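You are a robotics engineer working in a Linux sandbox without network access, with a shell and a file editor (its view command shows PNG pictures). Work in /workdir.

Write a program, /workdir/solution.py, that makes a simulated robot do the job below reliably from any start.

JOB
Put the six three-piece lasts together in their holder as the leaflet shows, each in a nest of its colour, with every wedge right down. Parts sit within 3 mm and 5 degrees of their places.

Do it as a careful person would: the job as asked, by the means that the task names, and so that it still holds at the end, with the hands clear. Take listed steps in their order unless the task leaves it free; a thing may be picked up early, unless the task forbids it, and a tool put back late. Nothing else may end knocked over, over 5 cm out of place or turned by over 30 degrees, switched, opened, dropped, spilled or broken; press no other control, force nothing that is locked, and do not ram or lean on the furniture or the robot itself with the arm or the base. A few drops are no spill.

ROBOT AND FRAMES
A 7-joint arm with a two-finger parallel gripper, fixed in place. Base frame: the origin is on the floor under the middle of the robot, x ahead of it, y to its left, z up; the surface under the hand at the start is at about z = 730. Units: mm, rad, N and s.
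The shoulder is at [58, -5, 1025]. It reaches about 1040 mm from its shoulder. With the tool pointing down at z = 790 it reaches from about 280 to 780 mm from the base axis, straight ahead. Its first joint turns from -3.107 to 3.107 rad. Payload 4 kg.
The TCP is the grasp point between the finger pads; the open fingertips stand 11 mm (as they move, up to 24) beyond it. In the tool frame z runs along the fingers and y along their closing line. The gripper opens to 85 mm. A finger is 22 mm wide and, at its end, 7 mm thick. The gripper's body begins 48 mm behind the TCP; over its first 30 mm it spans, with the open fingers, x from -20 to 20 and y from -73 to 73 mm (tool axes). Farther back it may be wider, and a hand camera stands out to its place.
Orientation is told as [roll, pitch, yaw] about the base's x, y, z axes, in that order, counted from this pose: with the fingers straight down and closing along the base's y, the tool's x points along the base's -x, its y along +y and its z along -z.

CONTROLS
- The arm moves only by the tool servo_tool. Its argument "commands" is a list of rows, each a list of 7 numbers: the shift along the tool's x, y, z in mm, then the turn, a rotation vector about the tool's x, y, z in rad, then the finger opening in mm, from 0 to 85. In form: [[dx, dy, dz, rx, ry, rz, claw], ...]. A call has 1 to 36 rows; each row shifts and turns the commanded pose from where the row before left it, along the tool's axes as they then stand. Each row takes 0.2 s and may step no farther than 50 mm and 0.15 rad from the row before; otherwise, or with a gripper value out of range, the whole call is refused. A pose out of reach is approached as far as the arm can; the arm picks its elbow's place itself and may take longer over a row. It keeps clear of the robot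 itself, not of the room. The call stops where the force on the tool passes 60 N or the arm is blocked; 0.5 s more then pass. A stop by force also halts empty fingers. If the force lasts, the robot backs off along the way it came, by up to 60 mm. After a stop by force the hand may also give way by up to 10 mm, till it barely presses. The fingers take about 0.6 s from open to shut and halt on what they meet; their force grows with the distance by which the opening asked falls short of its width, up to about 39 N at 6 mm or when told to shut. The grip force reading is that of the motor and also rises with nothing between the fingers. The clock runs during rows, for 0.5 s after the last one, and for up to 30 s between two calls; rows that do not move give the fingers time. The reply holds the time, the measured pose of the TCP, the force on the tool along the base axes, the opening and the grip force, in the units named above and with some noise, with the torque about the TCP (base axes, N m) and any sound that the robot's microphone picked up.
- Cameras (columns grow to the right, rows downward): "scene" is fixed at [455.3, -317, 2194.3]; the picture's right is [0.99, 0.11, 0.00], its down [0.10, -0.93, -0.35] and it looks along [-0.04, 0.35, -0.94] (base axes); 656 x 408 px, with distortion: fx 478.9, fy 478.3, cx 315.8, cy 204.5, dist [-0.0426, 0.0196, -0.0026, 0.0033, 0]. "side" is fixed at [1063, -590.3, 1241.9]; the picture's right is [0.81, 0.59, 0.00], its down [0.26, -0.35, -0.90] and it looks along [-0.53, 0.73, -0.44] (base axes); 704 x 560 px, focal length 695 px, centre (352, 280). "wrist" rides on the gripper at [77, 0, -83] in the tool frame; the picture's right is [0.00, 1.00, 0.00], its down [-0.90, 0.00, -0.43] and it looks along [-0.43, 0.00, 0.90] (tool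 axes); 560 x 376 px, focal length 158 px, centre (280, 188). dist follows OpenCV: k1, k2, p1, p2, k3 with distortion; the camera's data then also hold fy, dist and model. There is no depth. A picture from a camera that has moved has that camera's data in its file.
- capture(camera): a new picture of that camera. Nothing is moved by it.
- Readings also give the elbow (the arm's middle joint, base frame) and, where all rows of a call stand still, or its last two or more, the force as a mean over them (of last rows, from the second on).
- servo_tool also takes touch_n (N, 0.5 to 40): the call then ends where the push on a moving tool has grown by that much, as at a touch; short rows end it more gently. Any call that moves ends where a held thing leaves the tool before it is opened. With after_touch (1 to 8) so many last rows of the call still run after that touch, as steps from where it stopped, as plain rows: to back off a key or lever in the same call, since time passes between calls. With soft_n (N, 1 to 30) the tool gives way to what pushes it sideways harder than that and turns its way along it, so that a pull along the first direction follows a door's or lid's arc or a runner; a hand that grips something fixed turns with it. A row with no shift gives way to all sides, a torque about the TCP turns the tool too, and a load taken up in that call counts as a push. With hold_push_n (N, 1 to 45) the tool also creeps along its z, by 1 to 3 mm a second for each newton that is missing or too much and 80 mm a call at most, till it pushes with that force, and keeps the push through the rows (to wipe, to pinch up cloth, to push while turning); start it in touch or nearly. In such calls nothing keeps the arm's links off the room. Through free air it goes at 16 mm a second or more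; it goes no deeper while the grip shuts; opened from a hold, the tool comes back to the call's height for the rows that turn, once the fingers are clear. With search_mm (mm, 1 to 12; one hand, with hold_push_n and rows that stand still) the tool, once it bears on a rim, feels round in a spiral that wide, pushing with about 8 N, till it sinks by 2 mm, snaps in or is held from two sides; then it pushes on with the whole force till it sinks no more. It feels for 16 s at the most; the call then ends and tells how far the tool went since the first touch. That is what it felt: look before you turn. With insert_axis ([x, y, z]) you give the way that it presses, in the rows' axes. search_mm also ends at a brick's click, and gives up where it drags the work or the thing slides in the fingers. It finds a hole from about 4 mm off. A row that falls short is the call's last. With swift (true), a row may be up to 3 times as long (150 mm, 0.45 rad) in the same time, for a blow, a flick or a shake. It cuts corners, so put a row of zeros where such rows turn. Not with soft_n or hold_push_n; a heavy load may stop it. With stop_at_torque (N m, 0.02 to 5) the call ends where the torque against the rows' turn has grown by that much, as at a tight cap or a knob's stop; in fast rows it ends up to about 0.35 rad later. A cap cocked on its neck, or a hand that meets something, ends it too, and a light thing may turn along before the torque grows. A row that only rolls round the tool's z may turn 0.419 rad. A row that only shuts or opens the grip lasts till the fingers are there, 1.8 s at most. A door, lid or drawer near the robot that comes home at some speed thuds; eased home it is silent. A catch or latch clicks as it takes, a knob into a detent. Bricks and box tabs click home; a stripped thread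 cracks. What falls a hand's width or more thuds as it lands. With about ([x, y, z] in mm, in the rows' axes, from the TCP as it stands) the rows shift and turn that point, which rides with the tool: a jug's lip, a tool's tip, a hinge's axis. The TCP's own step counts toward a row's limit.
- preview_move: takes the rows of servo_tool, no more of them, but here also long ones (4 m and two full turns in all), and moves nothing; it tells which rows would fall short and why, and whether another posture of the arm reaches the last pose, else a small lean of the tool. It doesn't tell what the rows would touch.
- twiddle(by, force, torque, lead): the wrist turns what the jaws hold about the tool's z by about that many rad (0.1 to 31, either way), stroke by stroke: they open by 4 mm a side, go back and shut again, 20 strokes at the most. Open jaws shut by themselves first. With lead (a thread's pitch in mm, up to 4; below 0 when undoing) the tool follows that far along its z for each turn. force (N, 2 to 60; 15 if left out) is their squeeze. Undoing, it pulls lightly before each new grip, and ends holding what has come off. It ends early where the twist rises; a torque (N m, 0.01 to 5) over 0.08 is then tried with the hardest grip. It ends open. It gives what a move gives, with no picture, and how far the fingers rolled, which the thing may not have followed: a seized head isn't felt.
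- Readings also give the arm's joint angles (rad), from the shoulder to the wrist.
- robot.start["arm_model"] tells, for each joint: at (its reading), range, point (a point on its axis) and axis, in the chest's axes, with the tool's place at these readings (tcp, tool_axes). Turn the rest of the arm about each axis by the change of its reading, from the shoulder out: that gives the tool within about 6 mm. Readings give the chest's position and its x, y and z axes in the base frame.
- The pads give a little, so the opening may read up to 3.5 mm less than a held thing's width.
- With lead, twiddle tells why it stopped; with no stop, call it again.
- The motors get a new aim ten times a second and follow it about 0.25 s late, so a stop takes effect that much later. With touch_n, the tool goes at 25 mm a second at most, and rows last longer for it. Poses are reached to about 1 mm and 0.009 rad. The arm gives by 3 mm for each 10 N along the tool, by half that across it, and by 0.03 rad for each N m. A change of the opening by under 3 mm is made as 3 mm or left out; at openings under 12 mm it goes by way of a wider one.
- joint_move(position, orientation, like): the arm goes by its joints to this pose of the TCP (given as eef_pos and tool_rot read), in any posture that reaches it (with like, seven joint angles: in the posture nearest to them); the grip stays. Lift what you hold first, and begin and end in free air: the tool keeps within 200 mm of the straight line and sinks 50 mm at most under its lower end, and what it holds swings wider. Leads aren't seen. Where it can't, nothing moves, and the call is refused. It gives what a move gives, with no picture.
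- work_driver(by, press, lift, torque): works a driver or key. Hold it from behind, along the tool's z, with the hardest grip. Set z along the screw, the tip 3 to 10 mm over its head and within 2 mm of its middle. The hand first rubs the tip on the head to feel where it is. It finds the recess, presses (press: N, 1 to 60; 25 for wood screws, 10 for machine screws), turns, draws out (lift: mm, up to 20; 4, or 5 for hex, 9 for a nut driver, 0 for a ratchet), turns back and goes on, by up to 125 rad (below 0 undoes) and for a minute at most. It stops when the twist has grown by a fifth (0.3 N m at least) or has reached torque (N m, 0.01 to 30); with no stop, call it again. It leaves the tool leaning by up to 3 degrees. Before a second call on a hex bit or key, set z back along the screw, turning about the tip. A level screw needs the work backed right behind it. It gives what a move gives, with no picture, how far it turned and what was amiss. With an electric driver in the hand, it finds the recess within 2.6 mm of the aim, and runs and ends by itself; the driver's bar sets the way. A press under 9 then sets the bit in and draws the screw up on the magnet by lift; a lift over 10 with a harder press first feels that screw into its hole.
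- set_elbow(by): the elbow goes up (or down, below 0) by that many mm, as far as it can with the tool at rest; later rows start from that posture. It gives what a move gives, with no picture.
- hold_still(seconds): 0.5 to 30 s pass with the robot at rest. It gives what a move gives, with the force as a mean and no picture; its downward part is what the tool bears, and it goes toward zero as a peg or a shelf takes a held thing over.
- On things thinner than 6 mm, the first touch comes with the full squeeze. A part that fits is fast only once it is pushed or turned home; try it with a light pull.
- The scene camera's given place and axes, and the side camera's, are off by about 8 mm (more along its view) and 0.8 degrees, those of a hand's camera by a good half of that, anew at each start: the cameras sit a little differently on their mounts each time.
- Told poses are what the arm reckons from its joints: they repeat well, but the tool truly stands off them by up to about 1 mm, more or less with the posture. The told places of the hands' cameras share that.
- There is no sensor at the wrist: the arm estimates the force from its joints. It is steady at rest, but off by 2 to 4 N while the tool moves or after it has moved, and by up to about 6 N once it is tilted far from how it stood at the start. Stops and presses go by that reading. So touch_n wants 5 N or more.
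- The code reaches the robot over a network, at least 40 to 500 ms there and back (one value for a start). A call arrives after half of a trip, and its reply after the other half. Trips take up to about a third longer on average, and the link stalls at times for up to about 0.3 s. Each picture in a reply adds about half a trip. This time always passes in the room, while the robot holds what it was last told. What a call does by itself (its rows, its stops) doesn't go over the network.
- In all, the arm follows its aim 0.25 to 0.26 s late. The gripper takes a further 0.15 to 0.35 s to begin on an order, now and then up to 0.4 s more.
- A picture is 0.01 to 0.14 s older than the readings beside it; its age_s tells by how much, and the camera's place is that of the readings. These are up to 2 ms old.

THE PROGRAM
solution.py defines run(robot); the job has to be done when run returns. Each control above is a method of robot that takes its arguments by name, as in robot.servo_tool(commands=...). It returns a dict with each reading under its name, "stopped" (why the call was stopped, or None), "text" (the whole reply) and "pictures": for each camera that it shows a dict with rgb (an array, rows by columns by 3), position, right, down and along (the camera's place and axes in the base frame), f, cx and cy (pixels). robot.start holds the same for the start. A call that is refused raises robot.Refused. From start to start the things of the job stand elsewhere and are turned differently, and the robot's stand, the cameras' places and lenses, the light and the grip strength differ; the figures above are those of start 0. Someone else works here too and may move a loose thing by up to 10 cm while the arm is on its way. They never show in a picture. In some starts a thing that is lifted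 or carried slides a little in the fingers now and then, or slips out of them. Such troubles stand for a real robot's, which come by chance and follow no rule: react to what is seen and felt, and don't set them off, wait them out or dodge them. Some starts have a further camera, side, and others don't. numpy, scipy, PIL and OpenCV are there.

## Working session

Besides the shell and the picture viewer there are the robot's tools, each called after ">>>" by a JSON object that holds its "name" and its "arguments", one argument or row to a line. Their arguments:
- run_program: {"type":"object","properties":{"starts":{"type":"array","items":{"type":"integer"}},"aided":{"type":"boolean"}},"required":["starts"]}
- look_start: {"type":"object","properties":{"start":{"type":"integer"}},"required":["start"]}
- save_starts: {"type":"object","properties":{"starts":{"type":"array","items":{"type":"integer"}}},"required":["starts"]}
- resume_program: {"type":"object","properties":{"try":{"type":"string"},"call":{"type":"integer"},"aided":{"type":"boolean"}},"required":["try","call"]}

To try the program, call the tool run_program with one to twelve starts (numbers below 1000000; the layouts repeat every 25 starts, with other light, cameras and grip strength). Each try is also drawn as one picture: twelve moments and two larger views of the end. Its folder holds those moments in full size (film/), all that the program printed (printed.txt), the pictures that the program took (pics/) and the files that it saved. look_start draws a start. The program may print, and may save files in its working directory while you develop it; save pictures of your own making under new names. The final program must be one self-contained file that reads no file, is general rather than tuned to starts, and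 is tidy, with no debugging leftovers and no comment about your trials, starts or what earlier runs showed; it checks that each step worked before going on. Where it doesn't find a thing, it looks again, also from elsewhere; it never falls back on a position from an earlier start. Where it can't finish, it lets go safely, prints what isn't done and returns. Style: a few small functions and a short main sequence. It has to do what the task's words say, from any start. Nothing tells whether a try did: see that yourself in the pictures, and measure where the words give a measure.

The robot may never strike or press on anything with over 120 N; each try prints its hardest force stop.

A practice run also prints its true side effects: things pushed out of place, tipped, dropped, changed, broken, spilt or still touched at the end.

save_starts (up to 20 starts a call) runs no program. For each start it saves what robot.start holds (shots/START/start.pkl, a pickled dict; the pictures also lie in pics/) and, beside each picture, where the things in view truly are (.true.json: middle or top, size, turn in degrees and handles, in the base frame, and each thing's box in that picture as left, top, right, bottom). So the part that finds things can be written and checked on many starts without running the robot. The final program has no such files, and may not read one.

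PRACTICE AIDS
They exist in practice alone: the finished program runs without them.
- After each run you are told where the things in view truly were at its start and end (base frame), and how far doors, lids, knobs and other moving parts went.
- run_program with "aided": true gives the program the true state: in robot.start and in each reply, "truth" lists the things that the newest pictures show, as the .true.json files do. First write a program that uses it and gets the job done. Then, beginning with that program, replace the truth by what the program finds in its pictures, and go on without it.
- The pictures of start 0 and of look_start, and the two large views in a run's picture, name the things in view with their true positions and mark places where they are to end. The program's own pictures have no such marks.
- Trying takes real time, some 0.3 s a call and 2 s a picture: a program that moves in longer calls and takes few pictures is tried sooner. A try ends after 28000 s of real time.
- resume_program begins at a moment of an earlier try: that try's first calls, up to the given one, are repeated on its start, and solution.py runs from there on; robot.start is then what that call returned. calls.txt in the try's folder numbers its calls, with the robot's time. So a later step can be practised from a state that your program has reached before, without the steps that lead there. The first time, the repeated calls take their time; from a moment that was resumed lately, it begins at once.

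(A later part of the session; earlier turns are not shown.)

```bash
cd /workdir && cat src/00_head.py src/05_dev.py src/10_shapes.py src/20_holder.py | cut -c1-220
```

```text
"""Puts six three-piece lasts together in their holder: the toes, then the heels, then the wedges.

Poses are 4x4 matrices in the base frame, in mm. The three pieces of a last share one frame:
its origin lies on the sole under the wedge, y points to the toe and z up.
"""
from collections import Counter
from contextlib import suppress
from dataclasses import dataclass
from functools import cache, cached_property, partial
from itertools import islice, product

import cv2
import numpy as np
from numpy.linalg import inv, norm
from scipy import ndimage
from scipy.interpolate import CubicSpline
from scipy.spatial import ConvexHull, cKDTree
from scipy.spatial.transform import Rotation

GREEN, YELLOW, BLUE = range(3)
COLOURS = ("green", "yellow", "blue")
UP = np.array([0.0, 0.0, 1.0])


class Trouble(Exception):
    """A step did not work out."""


# ---------------------------------------------------------------- poses

def unit(v):
    return v / (norm(v, axis=-1, keepdims=True) + 1e-12)


def turn(axes, degrees):
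    return Rotation.from_euler(axes, degrees, degrees=True).as_matrix()


def frame(place=(0, 0, 0), axes=np.eye(3)):
    pose = np.eye(4)
    pose[:3, :3], pose[:3, 3] = axes, place
    return pose


def carry(pose, points):
    return points @ pose[:3, :3].T + pose[:3, 3]


def nudge(step, about=np.zeros(3)):
    """The motion that turns by the rotation vector step[3:] about a point and shifts by step[:3]."""
    axes = Rotation.from_rotvec(step[3:]).as_matrix()
    return frame(about + step[:3] - axes @ about, axes)


def swing(start, goal):
    """The rotation vector of the shortest turn from one direction to another."""
    axis = np.cross(start, goal)
    return unit(axis) * np.arctan2(norm(axis), start @ goal)


def raised(pose, height):
    return frame(UP * height) @ pose


def degrees_between(a, b):
    return np.degrees(Rotation.from_matrix(a[:3, :3].T @ b[:3, :3]).magnitude())


def bearing(v):
    return np.degrees(np.arctan2(v[1], v[0]))


def corners(low, high):
    return np.array(list(product(*zip(low, high))), float)


STAMP = lambda: ''
def NOTE(*a):
    def f(x):
        if isinstance(x, (list, tuple)): return '(' + ' '.join(map(f, x)) + ')'
        if isinstance(x, np.ndarray): return '[' + ' '.join('%.1f' % v for v in x.ravel()) + ']'
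        return '%.2f' % x if isinstance(x, (float, np.floating)) else str(x)[:60]
    print(STAMP(), *map(f, a), file=open('notes.txt', 'a'))
# ---------------------------------------------------------------- the pieces

SIZES = (0.874, 0.932, 1.0)
HEIGHT, GAP, TAPER = 58.7, 7.9, 0.049  # the cut faces lie at y = +-(GAP + TAPER * z)
GROOVE, TONGUE, KNOB = (4.9, 5.75), (4.45, 5.0), (7.0, 5.0, 14.5)
STATIONS = np.array([0, 0.18, 0.38, 0.57, 0.76, 0.92, 1, 0.92, 0.76, 0.57, 0.38, 0.18, 0])
# Level by level, for the largest size: z, the length from the cut face, and x at the stations along it.
RIGHT_TOE = np.array([
    (0, 73.6, 17.2, 20.4, 25.3, 24.9, 18.1, 7.5, -5.5, -18.4, -27.0, -28.6, -25.3, -21.3, -17.2),
    (2, 74.7, 18.8, 21.6, 26.4, 26.6, 18.3, 7.7, -5.4, -19.4, -27.6, -29.1, -25.9, -21.7, -18.7),
    (5, 74.8, 19.8, 22.6, 27.3, 27.1, 19.4, 8.4, -6.3, -20.8, -27.6, -29.4, -26.2, -21.8, -19.8),
    (10, 75.5, 20.2, 23.2, 27.8, 27.3, 19.2, 8.2, -7.1, -21.8, -26.4, -29.1, -26.2, -21.5, -20.3),
    (16, 72.2, 20.3, 23.2, 27.1, 26.6, 19.4, 8.4, -6.7, -20.2, -25.4, -27.6, -25.3, -21.3, -20.3),
    (23, 62.0, 20.9, 22.8, 25.3, 25.0, 19.9, 8.7, -5.5, -17.0, -22.4, -24.6, -23.7, -21.3, -20.9),
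    (31.4, 43.7, 21.6, 21.9, 22.3, 22.1, 18.5, 8.6, -3.7, -12.8, -18.1, -20.4, -21.3, -21.6, -21.6),
    (37, 36.1, 19.4, 18.2, 18.0, 18.0, 15.6, 7.7, -2.7, -11.0, -15.6, -17.9, -18.8, -19.4, -19.4),
    (43, 28.7, 17.0, 14.7, 14.4, 14.0, 12.5, 6.8, -1.8, -9.3, -13.1, -15.1, -16.4, -16.9, -17.0),
    (50, 24.1, 14.3, 13.3, 13.4, 11.4, 9.9, 5.9, -0.8, -7.4, -10.7, -12.8, -14.1, -14.5, -14.3),
    (56, 20.8, 13.0, 12.7, 12.5, 10.1, 8.4, 5.5, -0.1, -6.3, -9.2, -11.1, -12.4, -12.9, -13.0),
    (58.7, 19.0, 11.2, 11.0, 10.6, 9.8, 8.2, 5.4, 0.1, -5.5, -8.3, -9.9, -10.7, -11.1, -11.2)])
HALF_HEEL = np.array([
    (0, 41.1, 17.0, 18.4, 18.4, 17.1, 14.0, 8.2), (2, 41.8, 18.7, 19.6, 19.8, 18.6, 15.4, 9.1),
    (5, 42.9, 19.8, 20.7, 20.9, 19.5, 16.5, 10.9), (12, 43.7, 20.2, 21.2, 21.5, 20.3, 17.1, 11.4),
    (21, 43.2, 20.6, 21.6, 21.6, 20.3, 17.2, 11.3), (31.4, 40.5, 21.7, 21.7, 21.3, 20.1, 17.2, 11.1),
    (40, 37.2, 18.2, 18.6, 18.2, 17.1, 14.8, 9.7), (50, 33.7, 14.4, 15.0, 14.7, 13.8, 12.0, 7.9),
    (56, 31.5, 13.0, 13.1, 12.8, 12.1, 10.6, 7.4), (58.7, 29.7, 11.2, 11.0, 10.8, 10.3, 9.1, 6.2)])


def subdivide(counts):
    """Cuts segments into pieces: for each piece, its segment and where along it its middle lies."""
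    which = np.repeat(np.arange(len(counts)), counts)
    first = np.repeat(np.cumsum(counts) - counts, counts)
    return which, (np.arange(len(which)) - first + 0.5) / counts[which]


def loft(rings, cap):
    """Corners and triangles of the solid through rings that run anticlockwise, from the lowest up."""
    levels, count = np.shape(rings)[:2]
    faces = [face[::-1] for face in cap] + [np.add(face, (levels - 1) * count) for face in cap]
    for level, j in product(range(levels - 1), range(count)):
        a, b = level * count + j, level * count + (j + 1) % count
        c, d = a + count, b + count
        faces += [(a, b, d), (a, d, c)] if j < count // 2 else [(a, b, c), (b, d, c)]
    return np.reshape(rings, (-1, 3)), np.array(faces)


def grooved_piece(table, size):
    """A toe, or a heel turned round: a stack of outlines that begin and end at the groove."""
    half, depth = GROOVE
    smooth = CubicSpline(np.arange(13), np.eye(13))(np.linspace(0, 12, 25))
    rings = []
    for z, length, *xs in table * size:
        x = np.r_[half, half, smooth @ xs, -half, -half]
        y = np.r_[depth, 0, smooth @ STATIONS * length, 0, depth] + GAP * size + TAPER * z
        rings.append(np.c_[x, y, np.full(29, z)])
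    cap = [(0, j, j + 1) for j in range(1, 14)] + [(0, 14, 28)] + [(28, j, j + 1) for j in range(14, 27)]
    return loft(rings, cap)


def wedge_body(size):
    top, (half, depth) = 58.0 * size, TONGUE
    levels = [(0, 17.1, 3, 0.01), (2.79, 19.9, 3, 0.01), (2.8, 19.9, 3, 2.5), (9, 20.4, half, depth),
              (30.6 * size, 21.75, half, depth), (top - 2.8, 12.5, half, depth), (top, 11.2, half, depth)]
    rings = []
    for z, width, x, out in levels:
        y = GAP * size + TAPER * z
        side = np.array([(x, -y - out), (x, -y), (width * size, -y), (width * size, y), (x, y), (x, y + out)])
        rings.append(np.c_[np.r_[side, -side], np.full(12, z)])
    cap = [(2, 3, 4), (2, 4, 1), (4, 5, 6), (4, 6, 7), (1, 4, 7)]
    return loft(rings, cap + [np.add(face, 6) % 12 for face in cap])


def wedge_knob(size):
    radius, *heights = KNOB
    circle = turn("z", np.arange(16)[:, None] * 22.5)[:, :, 0] * radius
    return loft([circle + UP * (58.0 * size + z) for z in heights], [(0, j, j + 1) for j in range(1, 15)])


def first_hit(rays, triangles):
    """How many of its lengths each ray from the origin runs till it enters the solid."""
    normals = np.cross(triangles[:, 1] - triangles[:, 0], triangles[:, 2] - triangles[:, 0])
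    offsets = (normals * triangles[:, 0]).sum(1)
    triangles, normals, offsets = (a[offsets < 0] for a in (triangles, normals, offsets))
    sides = np.cross(triangles, triangles[:, [1, 2, 0]])
    within = (rays @ sides[:, 0].T <= 0) & (rays @ sides[:, 1].T <= 0) & (rays @ sides[:, 2].T <= 0)
    return np.where(within, offsets / np.minimum(rays @ normals.T, -1e-12), np.inf).min(1)


class Shape:
    """The mesh of a left toe, right toe, heel or wedge of one colour, and what follows from it."""

    def __init__(self, name, colour):
        self.name, self.colour, self.kind = f"{COLOURS[colour]} {name}", colour, name.split()[-1]
        size = SIZES[colour]
        if name == "wedge":
            points, faces = wedge_body(size)
        elif name == "heel":
            points, faces = grooved_piece(np.c_[HALF_HEEL, 0 * HALF_HEEL[:, 0], -HALF_HEEL[:, :1:-1]], size)
            points = points * [-1, -1, 1]
        else:
            points, faces = grooved_piece(RIGHT_TOE if name == "right toe" else
                                          np.c_[RIGHT_TOE[:, :2], -RIGHT_TOE[:, :1:-1]], size)
        self.painted = len(points)  # the points after these belong to the steel knob
        volumes = np.linalg.det(points[faces]) / 6
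        self.volume = volumes.sum()
        self.middle = volumes @ points[faces].sum(1) / 4 / self.volume
        if name == "wedge":
            knob, knob_faces = wedge_knob(size)
            points, faces = np.r_[points, knob], np.r_[faces, knob_faces + len(points)]
        self.points, self.faces, triangles = points, faces, points[faces]
        spans = np.cross(triangles[:, 1] - triangles[:, 0], triangles[:, 2] - triangles[:, 0])
        self.normals = unit(spans)
        owner = {(face[i - 1], face[i]): k for k, face in enumerate(faces.tolist()) for i in range(3)}
        edges = np.array([(a, b, k, owner[b, a]) for (a, b), k in owner.items() if a < b])
        self.edges, self.edge_faces = edges[:, :2], edges[:, 2:]
        self.sharp = np.prod(self.normals[self.edge_faces], 1).sum(1) < 0.7
        areas = norm(spans, axis=1) / 2
        which = np.searchsorted(np.cumsum(areas), np.arange(5, areas.sum(), 10))
        blend = np.random.default_rng(0).dirichlet(np.ones(3), len(which))
        self.skin, self.skin_normals = np.einsum("ij,ijk->ik", blend, triangles[which]), self.normals[which]
        hull = ConvexHull(points)
        self.outer = points[hull.vertices]
        facets = points[hull.simplices]
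        planes = hull.equations[np.argsort(-norm(np.cross(facets[:, 1] - facets[:, 0], facets[:, 2] - facets[:, 0]), axis=1))]
        self.planes = planes[np.unique(np.round(planes[:, :3] * 5), True, axis=0)[1]]  # of the hull's main facets

    def resting(self, down):
        """The pose in which it lies on the origin with a direction of its own pointing down."""
        axes = nudge(np.r_[0, 0, 0, swing(unit(down + 1e-6), -UP)])[:3, :3]
        return frame(-axes @ self.middle * [1, 1, 0] - UP * (self.outer @ axes[2]).min(), axes)

    def contour(self, local, f):
        """The visible outline and creases, with the piece at that pose in a camera's frame: points on
        them, their normals in the picture, whether the background lies beyond, and each one's length."""
        points = carry(local, self.points)
        front = ((self.normals @ local[:3, :3].T * points[self.faces[:, 0]]).sum(1) < 0)[self.edge_faces]
        drawn = np.flatnonzero((front[:, 0] != front[:, 1]) | (self.sharp & front[:, 0]))
        start, end = points[self.edges[drawn].T]
        run = (end[:, :2] / end[:, 2:] - start[:, :2] / start[:, 2:]) * f
        counts = np.ceil(norm(run, axis=1) / 3 + 1e-9).astype(int)
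        which, share = subdivide(counts)
        spots = start[which] + (end - start)[which] * share[:, None]
        normals = (unit(run)[:, ::-1] * np.where(front[drawn, :1], [-1, 1], [1, -1]))[which]
        rays, aside = spots / spots[:, 2:], np.c_[normals, 0 * share] / f
        near, far = np.split(first_hit(np.r_[rays + 0.02 * aside, rays + 2.5 * aside], points[self.faces]), 2)
        keep = (near > spots[:, 2] - 1) & (np.isinf(near) == np.isinf(far))
        outline = np.isinf(near) & (self.edges[drawn[which], 0] < self.painted)
        return spots[keep], normals[keep], outline[keep], (norm(run, axis=1) / counts)[which][keep]


shape_of = cache(Shape)
NAMES = ("left toe", "right toe", "heel", "wedge")
KINDS = ("toe", "heel", "wedge")  # in the leaflet's order
ABOUT_FACE = frame(axes=turn("z", 180))  # a wedge is the same either way round


def shape_for(kind, nest):
    """Nests 0, 2 and 4 are for left feet."""
    return shape_of(NAMES[nest % 2] if kind == "toe" else kind, nest // 2)


FULL_SET = Counter(shape_for(*place) for place in product(KINDS, range(6)))


@dataclass(eq=False)
class Piece:
    shape: Shape
    pose: np.ndarray
    match: float = 0.0  # the share of its outline that was found in the pictures

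    @property
    def middle(self):
        return carry(self.pose, self.shape.middle)

    @property
    def outer(self):
        return carry(self.pose, self.shape.outer)



# ---------------------------------------------------------------- the holder
# Its frame lies in the middle of the plate's top, with x along the row and y toward the toes.

HOLDER_Z, PITCH, RIM_Z, RIM_RADIUS = 755.0, 83.15, 2.3, 2.3
RIM = np.array([  # the middle line of the largest right nest's rim
    (0, -70.8), (6.6, -70.5), (12.3, -67.3), (17.2, -62.4), (21.3, -53.8), (23.5, -42.8), (28.1, 0.5),
    (31.2, 31.8), (29, 37.3), (24.5, 46.3), (16.4, 56.9), (9.5, 63.5), (4.8, 67.1), (-1.2, 69),
    (-6.4, 69.6), (-12.1, 69.4), (-17.3, 67.8), (-22.1, 64.6), (-25.8, 59.6), (-28.7, 53), (-30.2, 45.4),
    (-31.3, 31.8), (-28.1, 0.5), (-23.5, -42.8), (-21.3, -53.8), (-17.2, -62.4), (-12.3, -67.3), (-6.6, -70.5)])


@cache
def rim_line(nest):
    """Points and tangents along a rim, in the holder's frame. Nests 0, 2 and 4 are for left feet."""
    size = SIZES[nest // 2]
    outward = unit(np.roll(RIM, -1, 0) - np.roll(RIM, 1, 0))[:, ::-1] * [1, -1]
    line = (RIM * size + outward * 2.75 * (1 - size)) * [1 if nest % 2 else -1, 1]
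    line = np.c_[line + [(nest - 2.5) * PITCH, 0], np.full(len(line), RIM_Z)]
    steps = np.roll(line, -1, 0) - line
    which, share = subdivide(np.maximum(1, norm(steps, axis=1) // 4).astype(int))
    return line[which] + steps[which] * share[:, None], unit(steps)[which]


@cache
def rim_points(colour):
    return cKDTree(np.vstack([rim_line(nest)[0] for nest in (2 * colour, 2 * colour + 1)]))


def nest_pose(holder, nest):
    return holder @ frame(((nest - 2.5) * PITCH, -16.45 * SIZES[nest // 2], 0))


SLABS = np.array([  # low and high corners of the bench, the board, its lip and the plate
    ((-900, -600, -60), (900, 600, -25)), ((-441, -263, -60), (443, 123, -16)),
    ((-441, 109, -60), (443, 123, -4)), ((-258, -88, -60), (258, 88, 0))])


def floor_z(points, margin=0):
    """The height of what lies under points or within a margin of them, all in the holder's frame."""
    flat = points[..., None, :2]
    within = ((flat > SLABS[:, 0, :2] - margin) & (flat < SLABS[:, 1, :2] + margin)).all(-1)
    return np.where(within, SLABS[:, 1, 2], -60).max(-1)


def spot_holder(view):
    """The rough pose at which the coloured rims match a picture best, and how well they do."""
    cell, low = 4.0, np.array([-400.0, -1100.0])
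    x, y = np.meshgrid(np.arange(400) * cell + low[0], np.arange(550) * cell + low[1])
    pixels = view.project(np.dstack([x, y, np.full_like(x, HOLDER_Z)])).astype("f4")
    lines = cv2.morphologyEx(view.tints, cv2.MORPH_TOPHAT, np.ones((5, 5), "u1"))
    lines = cv2.remap(np.minimum(lines, 0.3), pixels, None, cv2.INTER_LINEAR)
    lines = cv2.GaussianBlur(lines, (0, 0), 1.0) - cv2.GaussianBlur(lines, (0, 0), 4.0)
    best = (0.0, None)
    for angle in range(0, 360, 3):
        stencil = np.zeros((135, 135, 3), "f4")
        for nest in range(6):
            i, j = np.round(rim_line(nest)[0] @ turn("z", angle)[:2].T / cell + 67).astype(int).T
            stencil[j, i, nest // 2] = 1
        match = cv2.matchTemplate(lines, stencil, cv2.TM_CCORR) / stencil.sum()
        _, score, _, at = cv2.minMaxLoc(match)
        if score > best[0]:
            best = (score, frame((*(low + (np.array(at) + 67) * cell), HOLDER_Z), turn("z", angle)))
    return best
```

```bash
cd /workdir && cat src/30_view.py src/35_find.py
```

```text
# ---------------------------------------------------------------- pictures

TINTS = np.array([(-0.7, 1, -0.3), (0.3, 0.7, -1), (-0.7, -0.3, 1)], "f4")  # of the log colours
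BRIGHTNESS = (0, 40, 120, 190, 225, 250)
LEAST_TINT = ((0.36, 0.28, 0.34, 0.35, 0.22, 0.1), (0.6, 0.6, 0.72, 0.68, 0.36, 0.09), (0.22, 0.15, 0.24, 0.24, 0.17, 0.1))


def paint_of(rgb):
    """For each pixel and colour, how sure it is (0 to 1) that the pixel shows that paint. Highlights are paler."""
    tints, brightness = np.log(rgb + 10) @ TINTS.T, rgb.max(-1)
    least = np.stack([np.interp(brightness, BRIGHTNESS, row) for row in LEAST_TINT], -1)
    hue_fits = (rgb + [4, 0, 0])[..., [1, 0, 2]] >= brightness[..., None]
    return (np.clip(2 * tints / least - 1.5, 0, 1) * hue_fits).astype("f4")


class View:
    """A picture with the pose of its camera (x right, y down, z ahead)."""

    def __init__(self, picture, mount=np.eye(4)):
        axes = np.stack([picture["right"], picture["down"], picture["along"]], 1)
        self.told = frame(picture["position"], Rotation.from_matrix(axes).as_matrix())
        self.camera = self.told @ mount
        self.rgb = np.asarray(picture["rgb"], "f4")
        self.f, self.middle = picture["f"], np.array([picture["cx"], picture["cy"]]) - 0.5
        self.tints = np.log(self.rgb + 10) @ TINTS.T
        self.paint = paint_of(cv2.GaussianBlur(self.rgb, (0, 0), 0.6))
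        self.tool, self.claw = None, None

    def pixels(self, local):
        return local[..., :2] / np.maximum(local[..., 2:], 1) * self.f + self.middle

    def project(self, points):
        return self.pixels(carry(inv(self.camera), points))

    def cover(self, solids, margin=0):
        """A mask of the convex solids, each given by its points."""
        mask = np.zeros(self.rgb.shape[:2], "u1")
        for points in solids:
            local = carry(inv(self.camera), points)
            local = local[local[:, 2] > 8]
            if len(local) > 2:
                cv2.fillConvexPoly(mask, cv2.convexHull(np.round(self.pixels(local)).astype("i4")), 1)
        return cv2.dilate(mask, np.ones((2 * margin + 1,) * 2, "u1")) > 0

    @cached_property
    def hand(self):
        """A mask of the fingers, their links and the palm."""
        pad, finger, knuckle = (corners(*box) for box in hand_boxes(self.claw)[:3])
        link = np.r_[knuckle, corners((-20, 4, -76), (20, 74, -70))]
        solids = [solid * [1, side, 1] for solid in (pad, finger, link) for side in (1, -1)]
        return self.cover([carry(self.tool, solid) for solid in solids + [corners((-38, -38, -66), (30, 38, -57))]], 2)

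    def slopes(self, local, normals):
        """How far image points move along their normals for each mm that they move in the camera's frame."""
        return np.c_[normals, -(normals * local[:, :2]).sum(1) / local[:, 2]] * self.f / local[:, 2:]


def look_up(image, pixels, outside=0):
    i, j = np.moveaxis(np.round(pixels).astype(int), -1, 0)
    inside = (i > 2) & (j > 2) & (i < image.shape[1] - 3) & (j < image.shape[0] - 3)
    return np.where(inside, image[j * inside, i * inside], outside)


def profiles(image, pixels, normals, steps):
    """The image's values across an edge: one row for each pixel, one column for each step."""
    across = pixels[:, None] + normals[:, None] * steps[:, None]
    along = (normals[:, ::-1] * [1, -1])[:, None]
    return sum(cv2.remap(image, (across + side * along).astype("f4"), None, cv2.INTER_LINEAR,
                         borderMode=cv2.BORDER_REPLICATE) for side in (-0.8, 0, 0.8)) / 3


def find_edges(view, pixels, normals, outline, colour, reach):
    """How far (px) from each pixel an edge is seen within its reach, and how sure that is."""
    rows, reach = np.arange(len(pixels)), np.maximum(reach, 1.5)[:, None]
    span = np.ceil(reach.max()) + 2
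    steps = np.arange(-span, span + 0.1, 0.5)
    rgb, paint = (profiles(image, pixels, normals, steps) for image in (view.rgb, view.paint))
    paint, logs, steps = paint[..., colour], np.log(rgb + 10), steps[4:-4]
    contrast = norm(logs[:, 2:-6] - logs[:, 6:-2], axis=2)
    contrast = np.clip((contrast - 0.06) / (contrast + 0.2), 0, 1)
    leaves_paint = np.clip(paint[:, :-8] - paint[:, 8:], 0, 1)
    strength = contrast * np.where(outline[:, None], 0.2 + leaves_paint, 0.6)
    best = (strength * np.exp(-(steps / reach) ** 2) * (np.abs(steps) <= reach)).argmax(1)
    change = unit((rgb[:, 8:] - rgb[:, :-8])[rows, best])
    slope = np.einsum("ijk,ik->ij", rgb[:, 5:-3] - rgb[:, 3:-5], change)
    peak = np.where(np.abs(steps - steps[best, None]) <= 1, slope, -np.inf).argmax(1)
    mass = np.maximum(slope - 0.3 * slope[rows, peak, None], 0) * (np.abs(steps - steps[peak, None]) <= 1) + 1e-9
    return mass @ steps / mass.sum(1), np.minimum(2 * strength[rows, best], 1)


class Fit:
    """Gathers what the edges of a thing say about its shift and its turn about a point, and about the camera's."""

    def __init__(self, about, reach):
        self.about, self.reach, self.rows, self.misses = about, reach, [], []
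        self.found, self.shown, self.whole = np.zeros(2), np.zeros(2), 0.0  # px of creases and of outline

    def add(self, view, contour, colour, hidden):
        """Adds the contour's points that are not hidden, by themselves or by the hand."""
        clear = ~look_up(view.hand, view.pixels(contour[0]), True)
        self.whole += contour[3][clear].sum()
        local, normals, outline, length = (a[clear & ~hidden] for a in contour)
        if len(local) == 0:
            return
        slopes = view.slopes(local, normals)
        miss, sure = find_edges(view, view.pixels(local), normals, outline, colour, self.reach * norm(slopes, axis=1))
        pull, lever = slopes @ view.camera[:3, :3].T, carry(view.camera, local) - self.about
        off = miss / np.maximum(norm(slopes, axis=1), 1)
        weight = np.sqrt(sure * length / 3 / (1 + (off / (0.3 * self.reach)) ** 2))
        self.rows.append(np.c_[pull, np.cross(lever, pull), -slopes, -np.cross(local, slopes)] * weight[:, None])
        self.misses.append(miss * weight)
        self.found += np.bincount(outline, sure * length * np.exp(-off ** 2), 2)
        self.shown += np.bincount(outline, length, 2)

    def step(self, trust, moved):
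        """The next step. The rows of trust weigh all that has been moved against the edges."""
        count = len(moved)
        rows = np.vstack([np.diag(np.resize([0.2, 0.2, 0.2, 4, 4, 4], count)), trust] + [r[:, :count] for r in self.rows])
        return np.linalg.solve(rows.T @ rows, rows.T @ np.concatenate([0 * moved, -trust @ moved] + self.misses))

    @property
    def match(self):
        return self.found @ (0.5, 1) / max(self.shown @ (0.5, 1), 30)


def rim_contour(view, holder, nest):
    """Both edges of a rim where they are seen steeply, in the form of Shape.contour."""
    line, tangents = rim_line(nest)
    local, tangents = carry(inv(view.camera) @ holder, line), tangents @ holder[:3, :3].T @ view.camera[:3, :3]
    keep = (unit(local) @ view.camera[2, :3] < -0.6) & (local[:, 2] > 30)
    local, tangents = np.r_[local[keep], local[keep]], np.r_[tangents[keep], -tangents[keep]]
    aside = unit(np.cross(tangents, local))
    return local + RIM_RADIUS * aside, unit(aside[:, :2]), np.ones(len(local), bool), np.full(len(local), 3.0)


def fit_holder(views, holder, pieces, reaches, trust):
    """Fits the holder's pose to the rims in pictures. If trust has twelve columns, the cameras are
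    moved on their mount as well. Gives the holder, the change of the mount and the match."""
    masks = [view.cover([piece.outer for piece in pieces], 1) for view in views]
    cameras, moved = [view.camera for view in views], np.zeros(trust.shape[1])
    for reach in reaches:
        fit = Fit(holder[:3, 3], reach)
        for (view, mask), nest in product(zip(views, masks), range(6)):
            contour = rim_contour(view, holder, nest)
            fit.add(view, contour, nest // 2, look_up(mask, view.pixels(contour[0]), True))
        step = fit.step(trust, moved)
        holder, moved = nudge(step[:6], fit.about) @ holder, moved + step
        mount = nudge(np.r_[moved, np.zeros(6)][6:12])
        for view, camera in zip(views, cameras):
            view.camera = camera @ mount
    return holder, mount, fit.match


# ---------------------------------------------------------------- finding the pieces

def entry(rays, planes):
    """How many of its lengths each ray from the origin runs till it enters a convex solid."""
    slopes = rays @ planes[:, :3].T + 1e-12
    crossings = -planes[:, 3] / slopes
    near, far = np.where(slopes < 0, crossings, 0).max(1), np.where(slopes > 0, crossings, np.inf).min(1)
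    return np.where(near < far, near, np.inf)


def contour_among(view, piece, holder, others):
    """A piece's contour, and which of its points are hidden by other pieces or run along a rim of its colour.
    Where the same paint lies beyond the outline, that counts as a crease."""
    local, normals, outline, length = piece.shape.contour(inv(view.camera) @ piece.pose, view.f)
    rays, aside = local / local[:, 2:], np.c_[normals, 0 * length] * 2.5 / view.f
    seat = inv(holder) @ view.camera
    toward = (rays + aside) @ seat[:3, :3].T
    on_plate = seat[:3, 3] + toward * (RIM_Z - seat[2, 3]) / np.minimum(toward[:, 2:], -0.01)
    hidden = outline & (rim_points(piece.shape.colour).query(on_plate)[0] < 5.5)
    sight = unit(piece.middle - view.camera[:3, 3])
    for other in others:
        if norm(np.cross(other.middle - view.camera[:3, 3], sight)) < 110:
            planes = other.shape.planes @ inv(other.pose) @ view.camera
            inner, outer = entry(rays - aside, planes), entry(rays + aside, planes)
            hidden |= np.minimum(inner, outer) < local[:, 2] + 3
            outline &= np.isinf(outer) | (other.shape.colour != piece.shape.colour)
    return (local, normals, outline, length), hidden


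def good_views(views, spot, count=6):
    near = [view for view in views if norm(spot - view.camera[:3, 3]) < 330
            and carry(inv(view.camera), spot)[2] > 50 and not look_up(view.hand, view.project(spot), True)]
    return sorted(near, key=lambda view: norm(spot - view.camera[:3, 3]))[:count]


def refine(piece, views, holder, others, reaches, trust=np.zeros((0, 6))):
    """The piece, moved to where its edges meet those in the pictures. The rows of trust weigh
    shifts and turns (about its middle) away from where it was thought to be."""
    piece, moved = Piece(piece.shape, piece.pose), np.zeros(6)
    for reach in reaches:
        fit = Fit(piece.middle, reach)
        for view in views:
            contour, hidden = contour_among(view, piece, holder, others)
            fit.add(view, contour, piece.shape.colour, hidden)
        step = fit.step(trust, moved)
        piece.pose, piece.match, moved = nudge(step, fit.about) @ piece.pose, fit.match, moved + step
        piece.fit = fit
    return piece


CELL, GRID_LOW, GRID_CELLS = 4.0, np.array([-680.0, -380.0, -46.0]), (340, 150, 42)


def carve(views, holder, known):
    """For each colour and cell over the bench, how well the pictures agree that there is such paint,
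    other than that of the known pieces."""
    cells = np.moveaxis(np.indices(GRID_CELLS, "f4"), 0, -1) * CELL + GRID_LOW.astype("f4")
    room = (cells[..., 2] > floor_z(cells[:, :, :1]) + 2) & (cells[..., 2] < 80) & (np.abs(cells[..., 1] + 75) < 225)
    room &= np.abs(cells[..., 0]) < 600
    points = carry(holder, cells[room]).astype("f4")
    ayes, votes = np.zeros((2, len(points), 3), "f4")
    for view in views:
        near = np.flatnonzero(norm(points - view.camera[:3, 3].astype("f4"), axis=1) < 330)
        pixels = view.project(points[near])
        clear = ~look_up(view.hand | view.cover([piece.outer for piece in known], 1), pixels, True)
        i, j = np.round(pixels[clear]).astype(int).T
        paint = view.paint[j, i]
        ayes[near[clear]] += paint
        votes[near[clear]] += 1 - paint.sum(1, keepdims=True) + paint  # other paint may merely stand in front
    solid = np.zeros((3, *GRID_CELLS), "f4")
    solid[:, room] = (np.clip((ayes / np.maximum(votes, 2.6) - 0.6) / 0.3, 0, 1)).T
    return solid


def cell_of(points):
    return np.round((points - GRID_LOW) / CELL).astype(int)


def wipe(solid, outer):
    """Takes a convex body, given by its points in the holder's frame, out of the carved cells."""
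    low, high = np.maximum(cell_of(outer.min(0)) - 3, 0), np.minimum(cell_of(outer.max(0)) + 4, GRID_CELLS)
    cells = np.indices(np.maximum(high - low, 0)).reshape(3, -1).T + low
    planes = ConvexHull(outer).equations
    solid[tuple(cells[((cells * CELL + GRID_LOW) @ planes[:, :3].T + planes[:, 3]).max(1) < 7].T)] = 0


@cache
def postures(upright):
    if upright:
        return turn("z", np.arange(0, 360, 10)[:, None])
    tilts = [(tilt, spin) for tilt in range(20, 181, 20)
             for spin in np.linspace(0, 360, 1 + int(17 * np.sin(np.radians(tilt))), endpoint=False)]
    return turn("ZXZ", [(yaw, *tilt) for tilt in tilts for yaw in range(0, 360, 20)])


def rough_poses(solid, spot, shape, upright, count):
    """The poses (holder's frame) near a spot at which the shape fills the carved cells best."""
    every = len(shape.skin) // 160
    skin, normals = shape.skin[::every] - shape.middle, shape.skin_normals[::every]
    probes, weights = np.r_[skin - 2 * normals, skin + 6 * normals], np.repeat([1, -1], len(skin)) / len(skin)
    shifts = np.array(list(product(range(-12, 13, 4), range(-12, 13, 4), [0]))) + np.r_[spot[:2], 0]
    shifts[:, 2] = floor_z(shifts)
    strides = np.array([GRID_CELLS[1] * GRID_CELLS[2], GRID_CELLS[2], 1])
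    bases, rated = cell_of(shifts) @ strides, []
    for axes in postures(upright):
        lift = -UP * ((shape.outer - shape.middle) @ axes[2]).min()
        offsets = np.round((probes @ axes.T + lift) / CELL).astype(int) @ strides
        scores = solid.take(bases[:, None] + offsets, mode="clip") @ weights
        rated.append((scores.max(), frame(shifts[scores.argmax()] + lift - axes @ shape.middle, axes)))
    chosen = []
    for score, pose in sorted(rated, key=lambda pair: -pair[0]):
        if len(chosen) < count and all(np.trace(pose[:3, :3].T @ other[:3, :3]) < 2.55 for _, other in chosen):
            chosen.append((score, pose))
    return chosen


def identify(solid, spot, colour, views, holder, others):
    """The piece that best explains the paint at a spot: one that stands, or else one that lies anyhow."""
    views, tried = good_views(views, carry(holder, spot)), []
    for upright, count in ((True, 2), (False, 6)):
        guesses = [(score, Piece(shape_of(name, colour), holder @ pose)) for name in NAMES
                   for score, pose in rough_poses(solid, spot, shape_of(name, colour), upright, count)]
        guesses.sort(key=lambda pair: -pair[0])
        fits = [refine(guess, views[:4], holder, others, (9, 7, 5, 4, 3)) for _, guess in guesses[:2 * count]]
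        tried += [refine(fit, views, holder, others, (4, 3, 2, 1.5, 1.5)) for fit in sorted(fits, key=lambda fit: -fit.match)[:count]]
        best = max(tried, key=lambda piece: piece.match)
        if best.match > 0.62:
            break
    return best


def find_pieces(views, holder, known):
    """The pieces that the pictures show besides the known ones."""
    solids, found = carve(views, holder, known), []
    for colour, solid in enumerate(solids):
        for _ in range(10):
            density = ndimage.gaussian_filter(solid, 3, truncate=2.5)
            if density.max() < 0.33:
                break
            spot = np.array(np.unravel_index(density.argmax(), GRID_CELLS)) * CELL + GRID_LOW
            piece = identify(solid, spot, colour, views, holder, known + found)
            wipe(solid, spot + corners([-9] * 3, [9] * 3))
            if piece.match > 0.4:
                found.append(piece)
                wipe(solid, carry(inv(holder), piece.outer))
    return found
```

```bash
cd /workdir && cat src/40_arm.py src/50_grasp.py
```

```text
# ---------------------------------------------------------------- the arm

DOWN = np.diag([-1.0, 1.0, -1.0])
SHOULDER, UPPER_ARM, FOREARM, HAND = np.array([60.0, 0.0, 1025.0]), 421.0, 314.0, 310.0
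STRETCH, OPEN = 722.0, 85.0
CAMERA = frame((77, 0, -83), turn("YZ", [-25.5, 90]))  # in the tool's frame
CLEAR_Z = HOLDER_Z + 88  # nothing on the bench stands higher


def fingertip(claw):
    """How far the fingertips stand beyond the TCP."""
    return 11 + 53 * (np.sqrt(1 - ((claw / 2 - 4.9) / 57.15) ** 2) - 0.753)


def hand_boxes(claw):
    """Low and high corners in the tool's frame: pads, fingers, knuckles, linkage, palm, body and cameras."""
    tip, half = fingertip(claw), claw / 2
    finger = np.array([[(-11, half, tip - 25), (11, half + 8, tip)], [(-11, half, tip - 40), (11, half + 14, tip - 25)],
                       [(-20, half, -70), (20, half + 30, tip - 40)]])
    other = np.sort(finger * [1, -1, 1], 1)
    return np.r_[finger, other, [[(-20, -half, -70), (20, half, -48)], [(-20, -74, -100), (20, 74, min(-48, tip - 68))],
                                 [(-55, -38, -125), (98, 38, -85)], [(-40, -46, -172), (78, 46, -125)],
                                 [(-46, -46, -350), (46, 46, -172)]]]


@cache
def hand_corners(claw):
    return np.vstack([corners(*box) for box in hand_boxes(claw)])


def wrist(tool):
    return tool[..., :3, 3] - HAND * tool[..., :3, 2] - SHOULDER


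def posture(tool):
    """The joint angles at which the arm holds the tool so, with its elbow up."""
    x, y, z = wrist(tool)
    q1 = np.arctan2(y, x)
    q4 = np.arccos(np.clip((x * x + y * y + z * z - UPPER_ARM ** 2 - FOREARM ** 2) / (2 * UPPER_ARM * FOREARM), -1, 1))
    q2 = np.arctan2(np.hypot(x, y), z) - np.arctan2(FOREARM * np.sin(q4), UPPER_ARM + FOREARM * np.cos(q4))
    rest = Rotation.from_euler("ZY", [q1, q2 + q4]).as_matrix().T @ tool[:3, :3]
    q5, q6 = -np.arctan2(rest[1, 2], rest[0, 2]), np.arccos(np.clip(rest[2, 2], -1, 1))
    return np.array([q1, q2, 0, q4, q5, q6, np.arctan2(rest[2, 1], rest[2, 0])])


def reachable(tool):
    if not 290 < norm(wrist(tool)) < STRETCH or norm(wrist(tool)[:2]) < 190:
        return False
    q = posture(tool)
    return abs(q[4]) < 1.7 and 0.35 < q[5] < 1.9 and abs(q[6]) < 2.85


def within_reach(tool):
    """The tool, moved toward or away from the arm's axis if its wrist would be too far or too near."""
    out, height = wrist(tool) * [1, 1, 0], wrist(tool)[2]
    near, far = (np.sqrt(max(r * r - height * height, 190 ** 2)) for r in (290, STRETCH + 3))
    return frame(unit(out) * np.clip(norm(out), near, far) - out) @ tool


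def upright(tool):
    return nudge(np.r_[0, 0, 0, swing(tool[:3, 2], -UP)], tool[:3, 3]) @ tool


def glide(start, goal, count, extra_turn=0.0):
    """Poses on the straight way to a goal; the tool leans and rolls about its axis evenly."""
    step = np.r_[goal[:3, 3] - start[:3, 3], swing(start[:3, 2], goal[:3, 2])]
    roll = bearing((inv(nudge(step) @ start) @ goal)[:, 0]) + extra_turn
    return [nudge(share * step, start[:3, 3]) @ start @ frame(axes=turn("z", share * roll))
            for share in np.arange(1, count + 1) / count]


def line(start, goal, step, extra_turn=0.0):
    angle = degrees_between(start, goal)
    count = max(norm(goal[:3, 3] - start[:3, 3]) / step, angle / 7, (abs(extra_turn) - angle) / 6.5, 1)
    return glide(start, goal, int(np.ceil(count)), extra_turn)


def viewpoint(target, distance, roll=0.0, side=0.0):
    """A tool pose in reach from which the hand camera sees the target well clear of the fingers."""
    for lean in (0, -10, 10, -20, 20, 30, -30, 40, 50, 60, 70):
        axes = turn("ZYX", [bearing(target - SHOULDER), -lean, side]) @ turn("z", 180 + roll) @ DOWN
        tool = frame(target - axes @ [70, 0, distance - 83], axes)
        tool = raised(tool, max(0, CLEAR_Z - lowest(tool, OPEN)))
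        if reachable(tool):
            return tool
    return None


def lowest(tool, claw, load=np.zeros((0, 3))):
    return carry(tool, np.r_[hand_corners(round(claw)), load])[:, 2].min()


class Arm:
    """Moves the robot, and keeps track of the pose that it was last told to take."""

    def __init__(self, robot):
        self.robot, self.claw, self.mount = robot, OPEN, np.eye(4)
        self.aim = View(robot.start["pictures"]["wrist"]).told @ inv(CAMERA)
        self.bias = self.aim[:3, 3] - robot.start["eef_pos"]  # of the readings, against the camera's places
        self.read(robot.start)

    def read(self, reply):
        self.tool = frame(reply["eef_pos"] + self.bias, Rotation.from_euler("xyz", reply["tool_rot"]).as_matrix() @ DOWN)
        self.joints, self.width = np.array(reply["joint angles"]), reply["gripper_width"]
        self.force, self.stopped = np.array(reply["force"]), reply["stopped"]

    def look(self):
        view = View(self.robot.capture(camera="wrist")["pictures"]["wrist"], self.mount)
        view.tool, view.claw = view.told @ inv(CAMERA), self.width
        self.bias, self.tool = self.bias + (view.tool - self.tool)[:3, 3] / 8, view.tool
        return view

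    def follow(self, poses, **options):
        """Runs through the poses; tells whether it came to the end without a stop."""
        poses = [pose for start, goal in zip([self.aim] + poses, poses) for pose in line(start, goal, 48)]
        for first in range(0, len(poses), 36):
            rows, aim = [], self.aim
            for pose in poses[first:first + 36]:
                step, aim = inv(aim) @ pose, pose
                rows.append([*step[:3, 3], *Rotation.from_matrix(step[:3, :3]).as_rotvec(), self.claw])
            self.read(self.robot.servo_tool(commands=np.array(rows).tolist(), **options))
            gap, load = norm((self.tool - aim)[:3, 3]), norm(self.force)
            if self.stopped or gap > 4 + 1.5 * load or degrees_between(self.tool, aim) > 2 + load / 4:
                NOTE("stop", self.stopped, (self.tool - aim)[:3, 3], degrees_between(self.tool, aim), self.force, self.joints) if not options or not self.stopped else 0
                self.aim = self.tool
                return False
            self.aim = glide(aim, self.tool, 4)[0] if gap < 2.5 or load < 3 else aim
        return True

    def move(self, goal, step=40.0, **options):
        return self.follow(line(self.aim, goal, step), **options)

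    def grip(self, claw):
        self.claw = float(np.clip(claw, 0, OPEN))
        self.follow([self.aim])

    def way_to(self, goal, load, extra_turn=0.0):
        """Poses that lead up, over everything on the bench, and down to the goal. The tool makes
        wide turns upright, so that it never comes into line with the forearm."""
        def clear(pose):
            return raised(pose, max(0, CLEAR_Z - lowest(pose, self.width, load)))

        top, above = clear(self.aim), clear(goal)
        way = line(top, above, 36)
        if extra_turn or degrees_between(top, above) > 35 or (len(way) > 2 and min(posture(pose)[5] for pose in way) < 0.5):
            first, last = (within_reach(clear(upright(pose))) for pose in (top, above))
            way = line(top, first, 36) + line(first, last, 36, extra_turn) + line(last, above, 36)
        way = [within_reach(clear(pose)) for pose in way]
        if top[2, 3] > self.aim[2, 3] + 1:
            way = line(self.aim, top, 40) + [top] + way
        if above[2, 3] > goal[2, 3] + 1:
            way += [above] + line(above, goal, 25)
        rolls = np.unwrap([self.joints[6]] + [posture(pose)[6] for pose in way])
        turns = round((rolls[-1] - posture(goal)[6]) / (2 * np.pi))  # the last joint cannot go all round
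        return self.way_to(goal, load, 360.0 * turns) if turns and not extra_turn else way + [goal]

    def unwind(self):
        """Goes back to the pose and the posture that the arm had at the start, if there is a way."""
        start = self.robot.start
        NOTE("unwind", self.joints)
        self.move(raised(self.aim, 100))
        self.move(frame(start["eef_pos"], self.aim[:3, :3]))
        with suppress(self.robot.Refused):
            self.read(self.robot.joint_move(position=start["eef_pos"], orientation=start["tool_rot"], like=start["joint angles"]))
            self.aim = self.tool

    def travel(self, goal, load=np.zeros((0, 3))):
        """Tells whether the goal was reached. If the arm is or gets wound up, it starts afresh."""
        if abs(self.joints[2]) > 0.9:
            self.read(self.robot.set_elbow(by=150))
            NOTE("elbow", self.joints)
        if self.joints[5] > 0:
            arrived = self.follow(self.way_to(goal, load))
            if arrived or self.stopped:
                return arrived
        self.unwind()
        return self.follow(self.way_to(goal, load))



# ---------------------------------------------------------------- planning grasps

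@dataclass
class Grasp:
    tool: np.ndarray  # in the piece's frame
    width: float
    opening: float
    cost: float


def twistiness(points, between):
    """How steeply the width of the points between two pads falls off if they turn a little, as a tangent."""
    def width(shear):
        across = points @ np.array([shear[0], 1, shear[1]], "f4")
        return np.where(between, across, -99).max(-1) - np.where(between, across, 99).min(-1)

    least = np.min([width(shear) for shear in product((-0.07, 0.07), repeat=2)], 0)
    return 10 * (1 - least / np.maximum(width((0, 0)), 1))


def pad_contacts(skin, between):
    """For each place of the pads: how far out, and where, they meet the skin from either side."""
    for side in (1, -1):
        heights = np.where(between, side * skin[:, 1], -99)
        top = heights.max(1)
        patch = np.exp((heights - top[:, None]) * 2)
        yield top, patch @ skin[:, ::2] / patch.sum(1, keepdims=True)


def grasps_along(shape, axes, centre, by_knob):
    """The sound grasps near a point of the piece with the tool's axes given, the best first."""
    skin, weight = ((shape.skin - centre) @ axes).astype("f4"), (shape.middle - centre) @ axes
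    x, tip = np.array(list(product([0], (5, 6, 7)) if by_knob else product(range(-12, 13, 4), range(2, 22, 2))), "f4").T
    inset = np.minimum(11 - np.abs(skin[:, 0] - x[:, None]), 18 - np.abs(skin[:, 2] - tip[:, None] + 18))
    (right, on_right), (left, on_left) = pad_contacts(skin, inset > 0)
    width, contact, twist = right + left, (on_right + on_left) / 2, twistiness(skin, inset > 0)
    slope = (width - sum(top for top, _ in pad_contacts(skin, inset > 3))) / 6
    cost = 30 * slope + 20 * np.maximum(twist + 0.05, 0) + 0.25 * norm((contact - np.c_[x, tip - 12]) * [1, 0.5], axis=1)
    cost += 0 if by_knob else 0.15 * norm(contact - weight[::2], axis=1)
    for k in np.argsort(cost):
        middle = (right[k] - left[k]) / 2
        opening = 34.0 if by_knob else min(2 * np.abs(skin[:, 1] - middle).max() + 14, OPEN)
        place = np.array([x[k], middle, tip[k] - fingertip(np.clip(width[k], 0, OPEN))])
        if cost[k] < 16 and twist[k] < 0.16 and 12 < width[k] < (17 if by_knob else opening - 7):
            if not touches(skin - place, width[k] + 1, 0)[2:].any():
                yield Grasp(frame(centre + axes @ place, axes), float(width[k]), float(opening), float(cost[k]))


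def touches(points, claw, margin):
    """Which of the hand's boxes hold any of the points (tool's frame)."""
    boxes = hand_boxes(claw)
    points = points[(np.abs(points[:, 0] - 22) < 82) & (np.abs(points[:, 1]) < 80) & (points[:, 2] < 30)]
    return ((points > boxes[:, :1] - margin) & (points < boxes[:, 1:] + margin)).all(2).any(1)


@cache
def grasp_axes(azimuth, slant, pitch):
    """The tool's axes when it closes at an azimuth from the piece's x, at a slant to its sole,
    and leans by a pitch from its top."""
    return turn("ZXY", [azimuth - 90, slant, pitch]) @ DOWN


@cache
def grasps_of(shape, key, by_knob):
    centre = UP * (shape.points[:, 2].max() - 5) if by_knob else shape.middle
    return list(grasps_along(shape, grasp_axes(*key), centre, by_knob))


@cache
def all_round(shape):
    """The azimuths, slants and pitches, from any side, at which the fingers would not twist the piece."""
    closings = [(azimuth, slant) for slant in range(-90, 91, 10)
                for azimuth in range(0, 360, 10 if abs(slant) < 45 else 30 if abs(slant) < 85 else 360)]
    return [(*closing, pitch) for closing in closings if twistiness(shape.outer @ grasp_axes(*closing, 0), True) < 0.12
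            for pitch in range(-180, 180, 10)]


def backed_off(tool, height):
    """The tool, drawn upward along its pads."""
    return frame(unit(UP - tool[:3, 1] * tool[2, 1]) * height) @ tool


def lean_of(tool):
    return np.degrees(np.arccos(np.clip(-tool[2, 2], -1, 1)))


def level(tool):
    """Whether the tool leans no more than it may, with its pads nearly upright."""
    return lean_of(tool) < 67 and abs(tool[2, 1]) < 0.4


def handy(tool):
    return level(tool) and norm(wrist(tool)) < STRETCH + 40


def standing(pose):
    return pose[2, 2] > 0.8


def awkwardness(tool):
    q = np.abs(posture(tool))
    return lean_of(tool) / 10 + 2 * q[4] + 3 * max(q[6] - 2.2, 0) + 20 * abs(tool[2, 1])


class Planner:
    """Finds grasps by which a piece can be taken from among the others and set down where it is wanted."""

    def __init__(self, holder, piece, others, failures=0):
        self.holder, self.piece, self.shape = holder, piece, piece.shape
        self.whim = partial(np.random.default_rng(failures).uniform, 0, 3 * min(failures, 3))  # varies what has failed
        if piece.shape.kind == "wedge" and piece.pose[:2, 1] @ piece.middle[:2] < 0:
            piece.pose = piece.pose @ ABOUT_FACE
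        self.points = np.vstack([carry(other.pose, np.r_[other.shape.skin[::3], other.shape.outer]) for other in others]
                                + [np.zeros((1, 3))])
        self.others = cKDTree(self.points)

    def above_floor(self, tool, grasp):
        hand = carry(inv(self.holder) @ tool, np.r_[hand_corners(round(grasp.width)), hand_corners(round(grasp.opening))])
        floor = floor_z(hand, 6)
        before_leaflet = hand[:, 1] < 150 + 0.45 * np.maximum(hand[:, 2] - 26, 0)
        return (before_leaflet & (hand[:, 2] > np.where(floor == 0, 7, floor + 3))).all()

    def can_use(self, pose, grasp):
        tool = pose @ grasp.tool
        if not (self.above_floor(tool, grasp) and reachable(tool)):
            return False
        if abs(posture(tool)[6] - posture(within_reach(upright(tool)))[6]) > np.pi:
            return False
        if norm(wrist(raised(tool, CLEAR_Z - carry(pose, self.shape.outer)[:, 2].min()))) > STRETCH + 3:
            return False
        near = self.points[self.others.query_ball_point(tool[:3, 3], 330)]
        return not any(touches(carry(inv(backed_off(tool, height)), near), grasp.opening, 2.5).any() for height in (0, 20, 45))

    def options(self, poses, keys, by_knob=False):
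        """The grasps that work with the piece at each of the poses, with their costs, the best first."""
        ways, used = [], set()
        for key in keys:
            tools = [pose @ frame(self.shape.middle, grasp_axes(*key)) for pose in poses]
            if all(map(handy, tools)):
                cost = abs((key[0] + 45) % 90 - 45) / 15 + sum(map(awkwardness, tools)) + self.whim()
                grasps = (grasp for grasp in grasps_of(self.shape, key, by_knob)
                          if all(self.above_floor(pose @ grasp.tool, grasp) for pose in poses))
                ways += [(cost + grasp.cost, key, grasp) for grasp in islice(grasps, 0, 9, 1 if by_knob else 4)]
        for cost, key, grasp in sorted(ways, key=lambda way: way[0]):
            if key not in used and all(self.can_use(pose, grasp) for pose in poses):
                used.add(key)
                yield cost, grasp

    def into_nest(self, pose, nest):
        """The cost and the grasp for setting the piece into its nest: across its width, the camera over the toe."""
        wedge = self.shape.kind == "wedge"
        keys = product(range(-30, 31, 15) if wedge else [0], [0], range(-20, 41, 5))
        return next(self.options([pose, nest_pose(self.holder, nest)], keys, wedge), None)

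    def takes(self, pose):
        if standing(pose):
            return list(islice(self.options([pose], product(range(0, 360, 10), [0], range(-65, 66, 5)), self.shape.kind == "wedge"), 60))
        return list(self.options([pose], all_round(self.shape)))

    def free_spots(self, away):
        """Places on level ground with the most room around them, near the arm and that far from the piece."""
        local = np.array(list(product(range(-480, 481, 20), range(-220, 61, 20), [0])), float)
        local[:, 2] = floor_z(local)
        spots = carry(self.holder, local[(floor_z(local, 50) == floor_z(local, -50)) & (local[:, 2] < -10)])
        room = self.others.query(spots + UP * 25)[0] * (norm(spots - self.piece.middle, axis=1) > away)
        merit = np.minimum(room, 95) - np.maximum(np.abs(norm(spots[:, :2], axis=1) - 570) - 80, 0) / 3
        chosen = []
        for k in np.argsort(-merit):
            if room[k] > 52 and len(chosen) < 5 and all(norm(spots[k] - other) > 60 for other in chosen):
                chosen.append(spots[k])
        return chosen

    def releases(self, takes, rest, loosely):
        """The best poses over the origin in which to let go of the piece so that it comes to rest as wanted.
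        Let go loosely, it may be tipped a little, or be a little above the ground, to leave room for the hand."""
        middle, ways = carry(rest, self.shape.middle), []
        for (cost, grasp), tilt in product(takes, np.radians((0, 10, 20, 30, 40) if loosely else (0,))):
            axis = unit(swing((rest @ grasp.tool)[:3, 2], -UP))
            pose = nudge(np.r_[0, 0, 0, axis * tilt], middle) @ rest
            pose = raised(pose, -carry(pose, self.shape.outer)[:, 2].min())
            tool = pose @ grasp.tool
            gap = loosely * max(0, 5 - min(lowest(tool, grasp.width), lowest(tool, grasp.opening)))
            footing = carry(inv(rest), np.cross(axis, UP) * (1.5 * middle[2] * np.tan(tilt) + gap))
            if level(tool) and gap < 14 and (self.shape.planes @ np.r_[footing, 1]).max() < (1 if tilt or gap else np.inf):
                ways.append((cost + 13 * tilt + gap / 2 + lean_of(tool) / 10, grasp, raised(pose, gap)))
        return sorted(ways, key=lambda way: way[0])[:60]

    def placings(self, takes, down, away, loosely):
        """Ways to leave the piece on a free spot with a side down: grasp, pose of release and pose of rest."""
        ways, used, rest = [], set(), self.shape.resting(np.array(down))
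        releases = self.releases(takes, rest, loosely)
        for key in product(map(tuple, self.free_spots(away)), range(-180, 180, 30)):
            spot, yaw = key
            place, extra = frame(spot, turn("z", bearing(spot) - 90 + yaw)), abs(yaw) / 50 * standing(rest) + self.whim()
            ways += [(cost + extra + awkwardness(tool), key, grasp, place @ pose, place @ rest)
                     for cost, grasp, pose in releases if handy(tool := place @ pose @ grasp.tool)]
        for _, key, grasp, pose, at_rest in sorted(ways, key=lambda way: way[0]):
            if key not in used and self.can_use(pose, grasp):
                used.add(key)
                yield grasp, pose, at_rest

    def onto_feet(self, pose, nest, away):
        ways = self.placings(self.takes(pose), -UP, away, not standing(pose))
        return next((way[:2] for way in ways if nest is None or self.into_nest(way[2], nest)), None)

    def via_free_spot(self, nest):
        """A grasp, and a pose on a free spot from which the piece can go on to a nest; with no nest, one out of the
        way. A piece that cannot be stood up from where it lies is first laid on its cut face, or in a better place."""
        pose, away = self.piece.pose, 120 if nest is None else 0
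        way = self.onto_feet(pose, nest, away)
        if way or standing(pose):
            return way
        takes = self.takes(pose)
        sides = {"toe": [(0, -1, TAPER)], "heel": [(0, 1, TAPER)], "wedge": [(0, 1, -TAPER), (0, -1, -TAPER)]}[self.shape.kind]
        ways = (way for down in sides + [-pose[2, :3]] for way in islice(self.placings(takes, down, away, True), 12))
        return next((way[:2] for way in ways if nest is None or self.onto_feet(way[2], nest, 0)), None)
```

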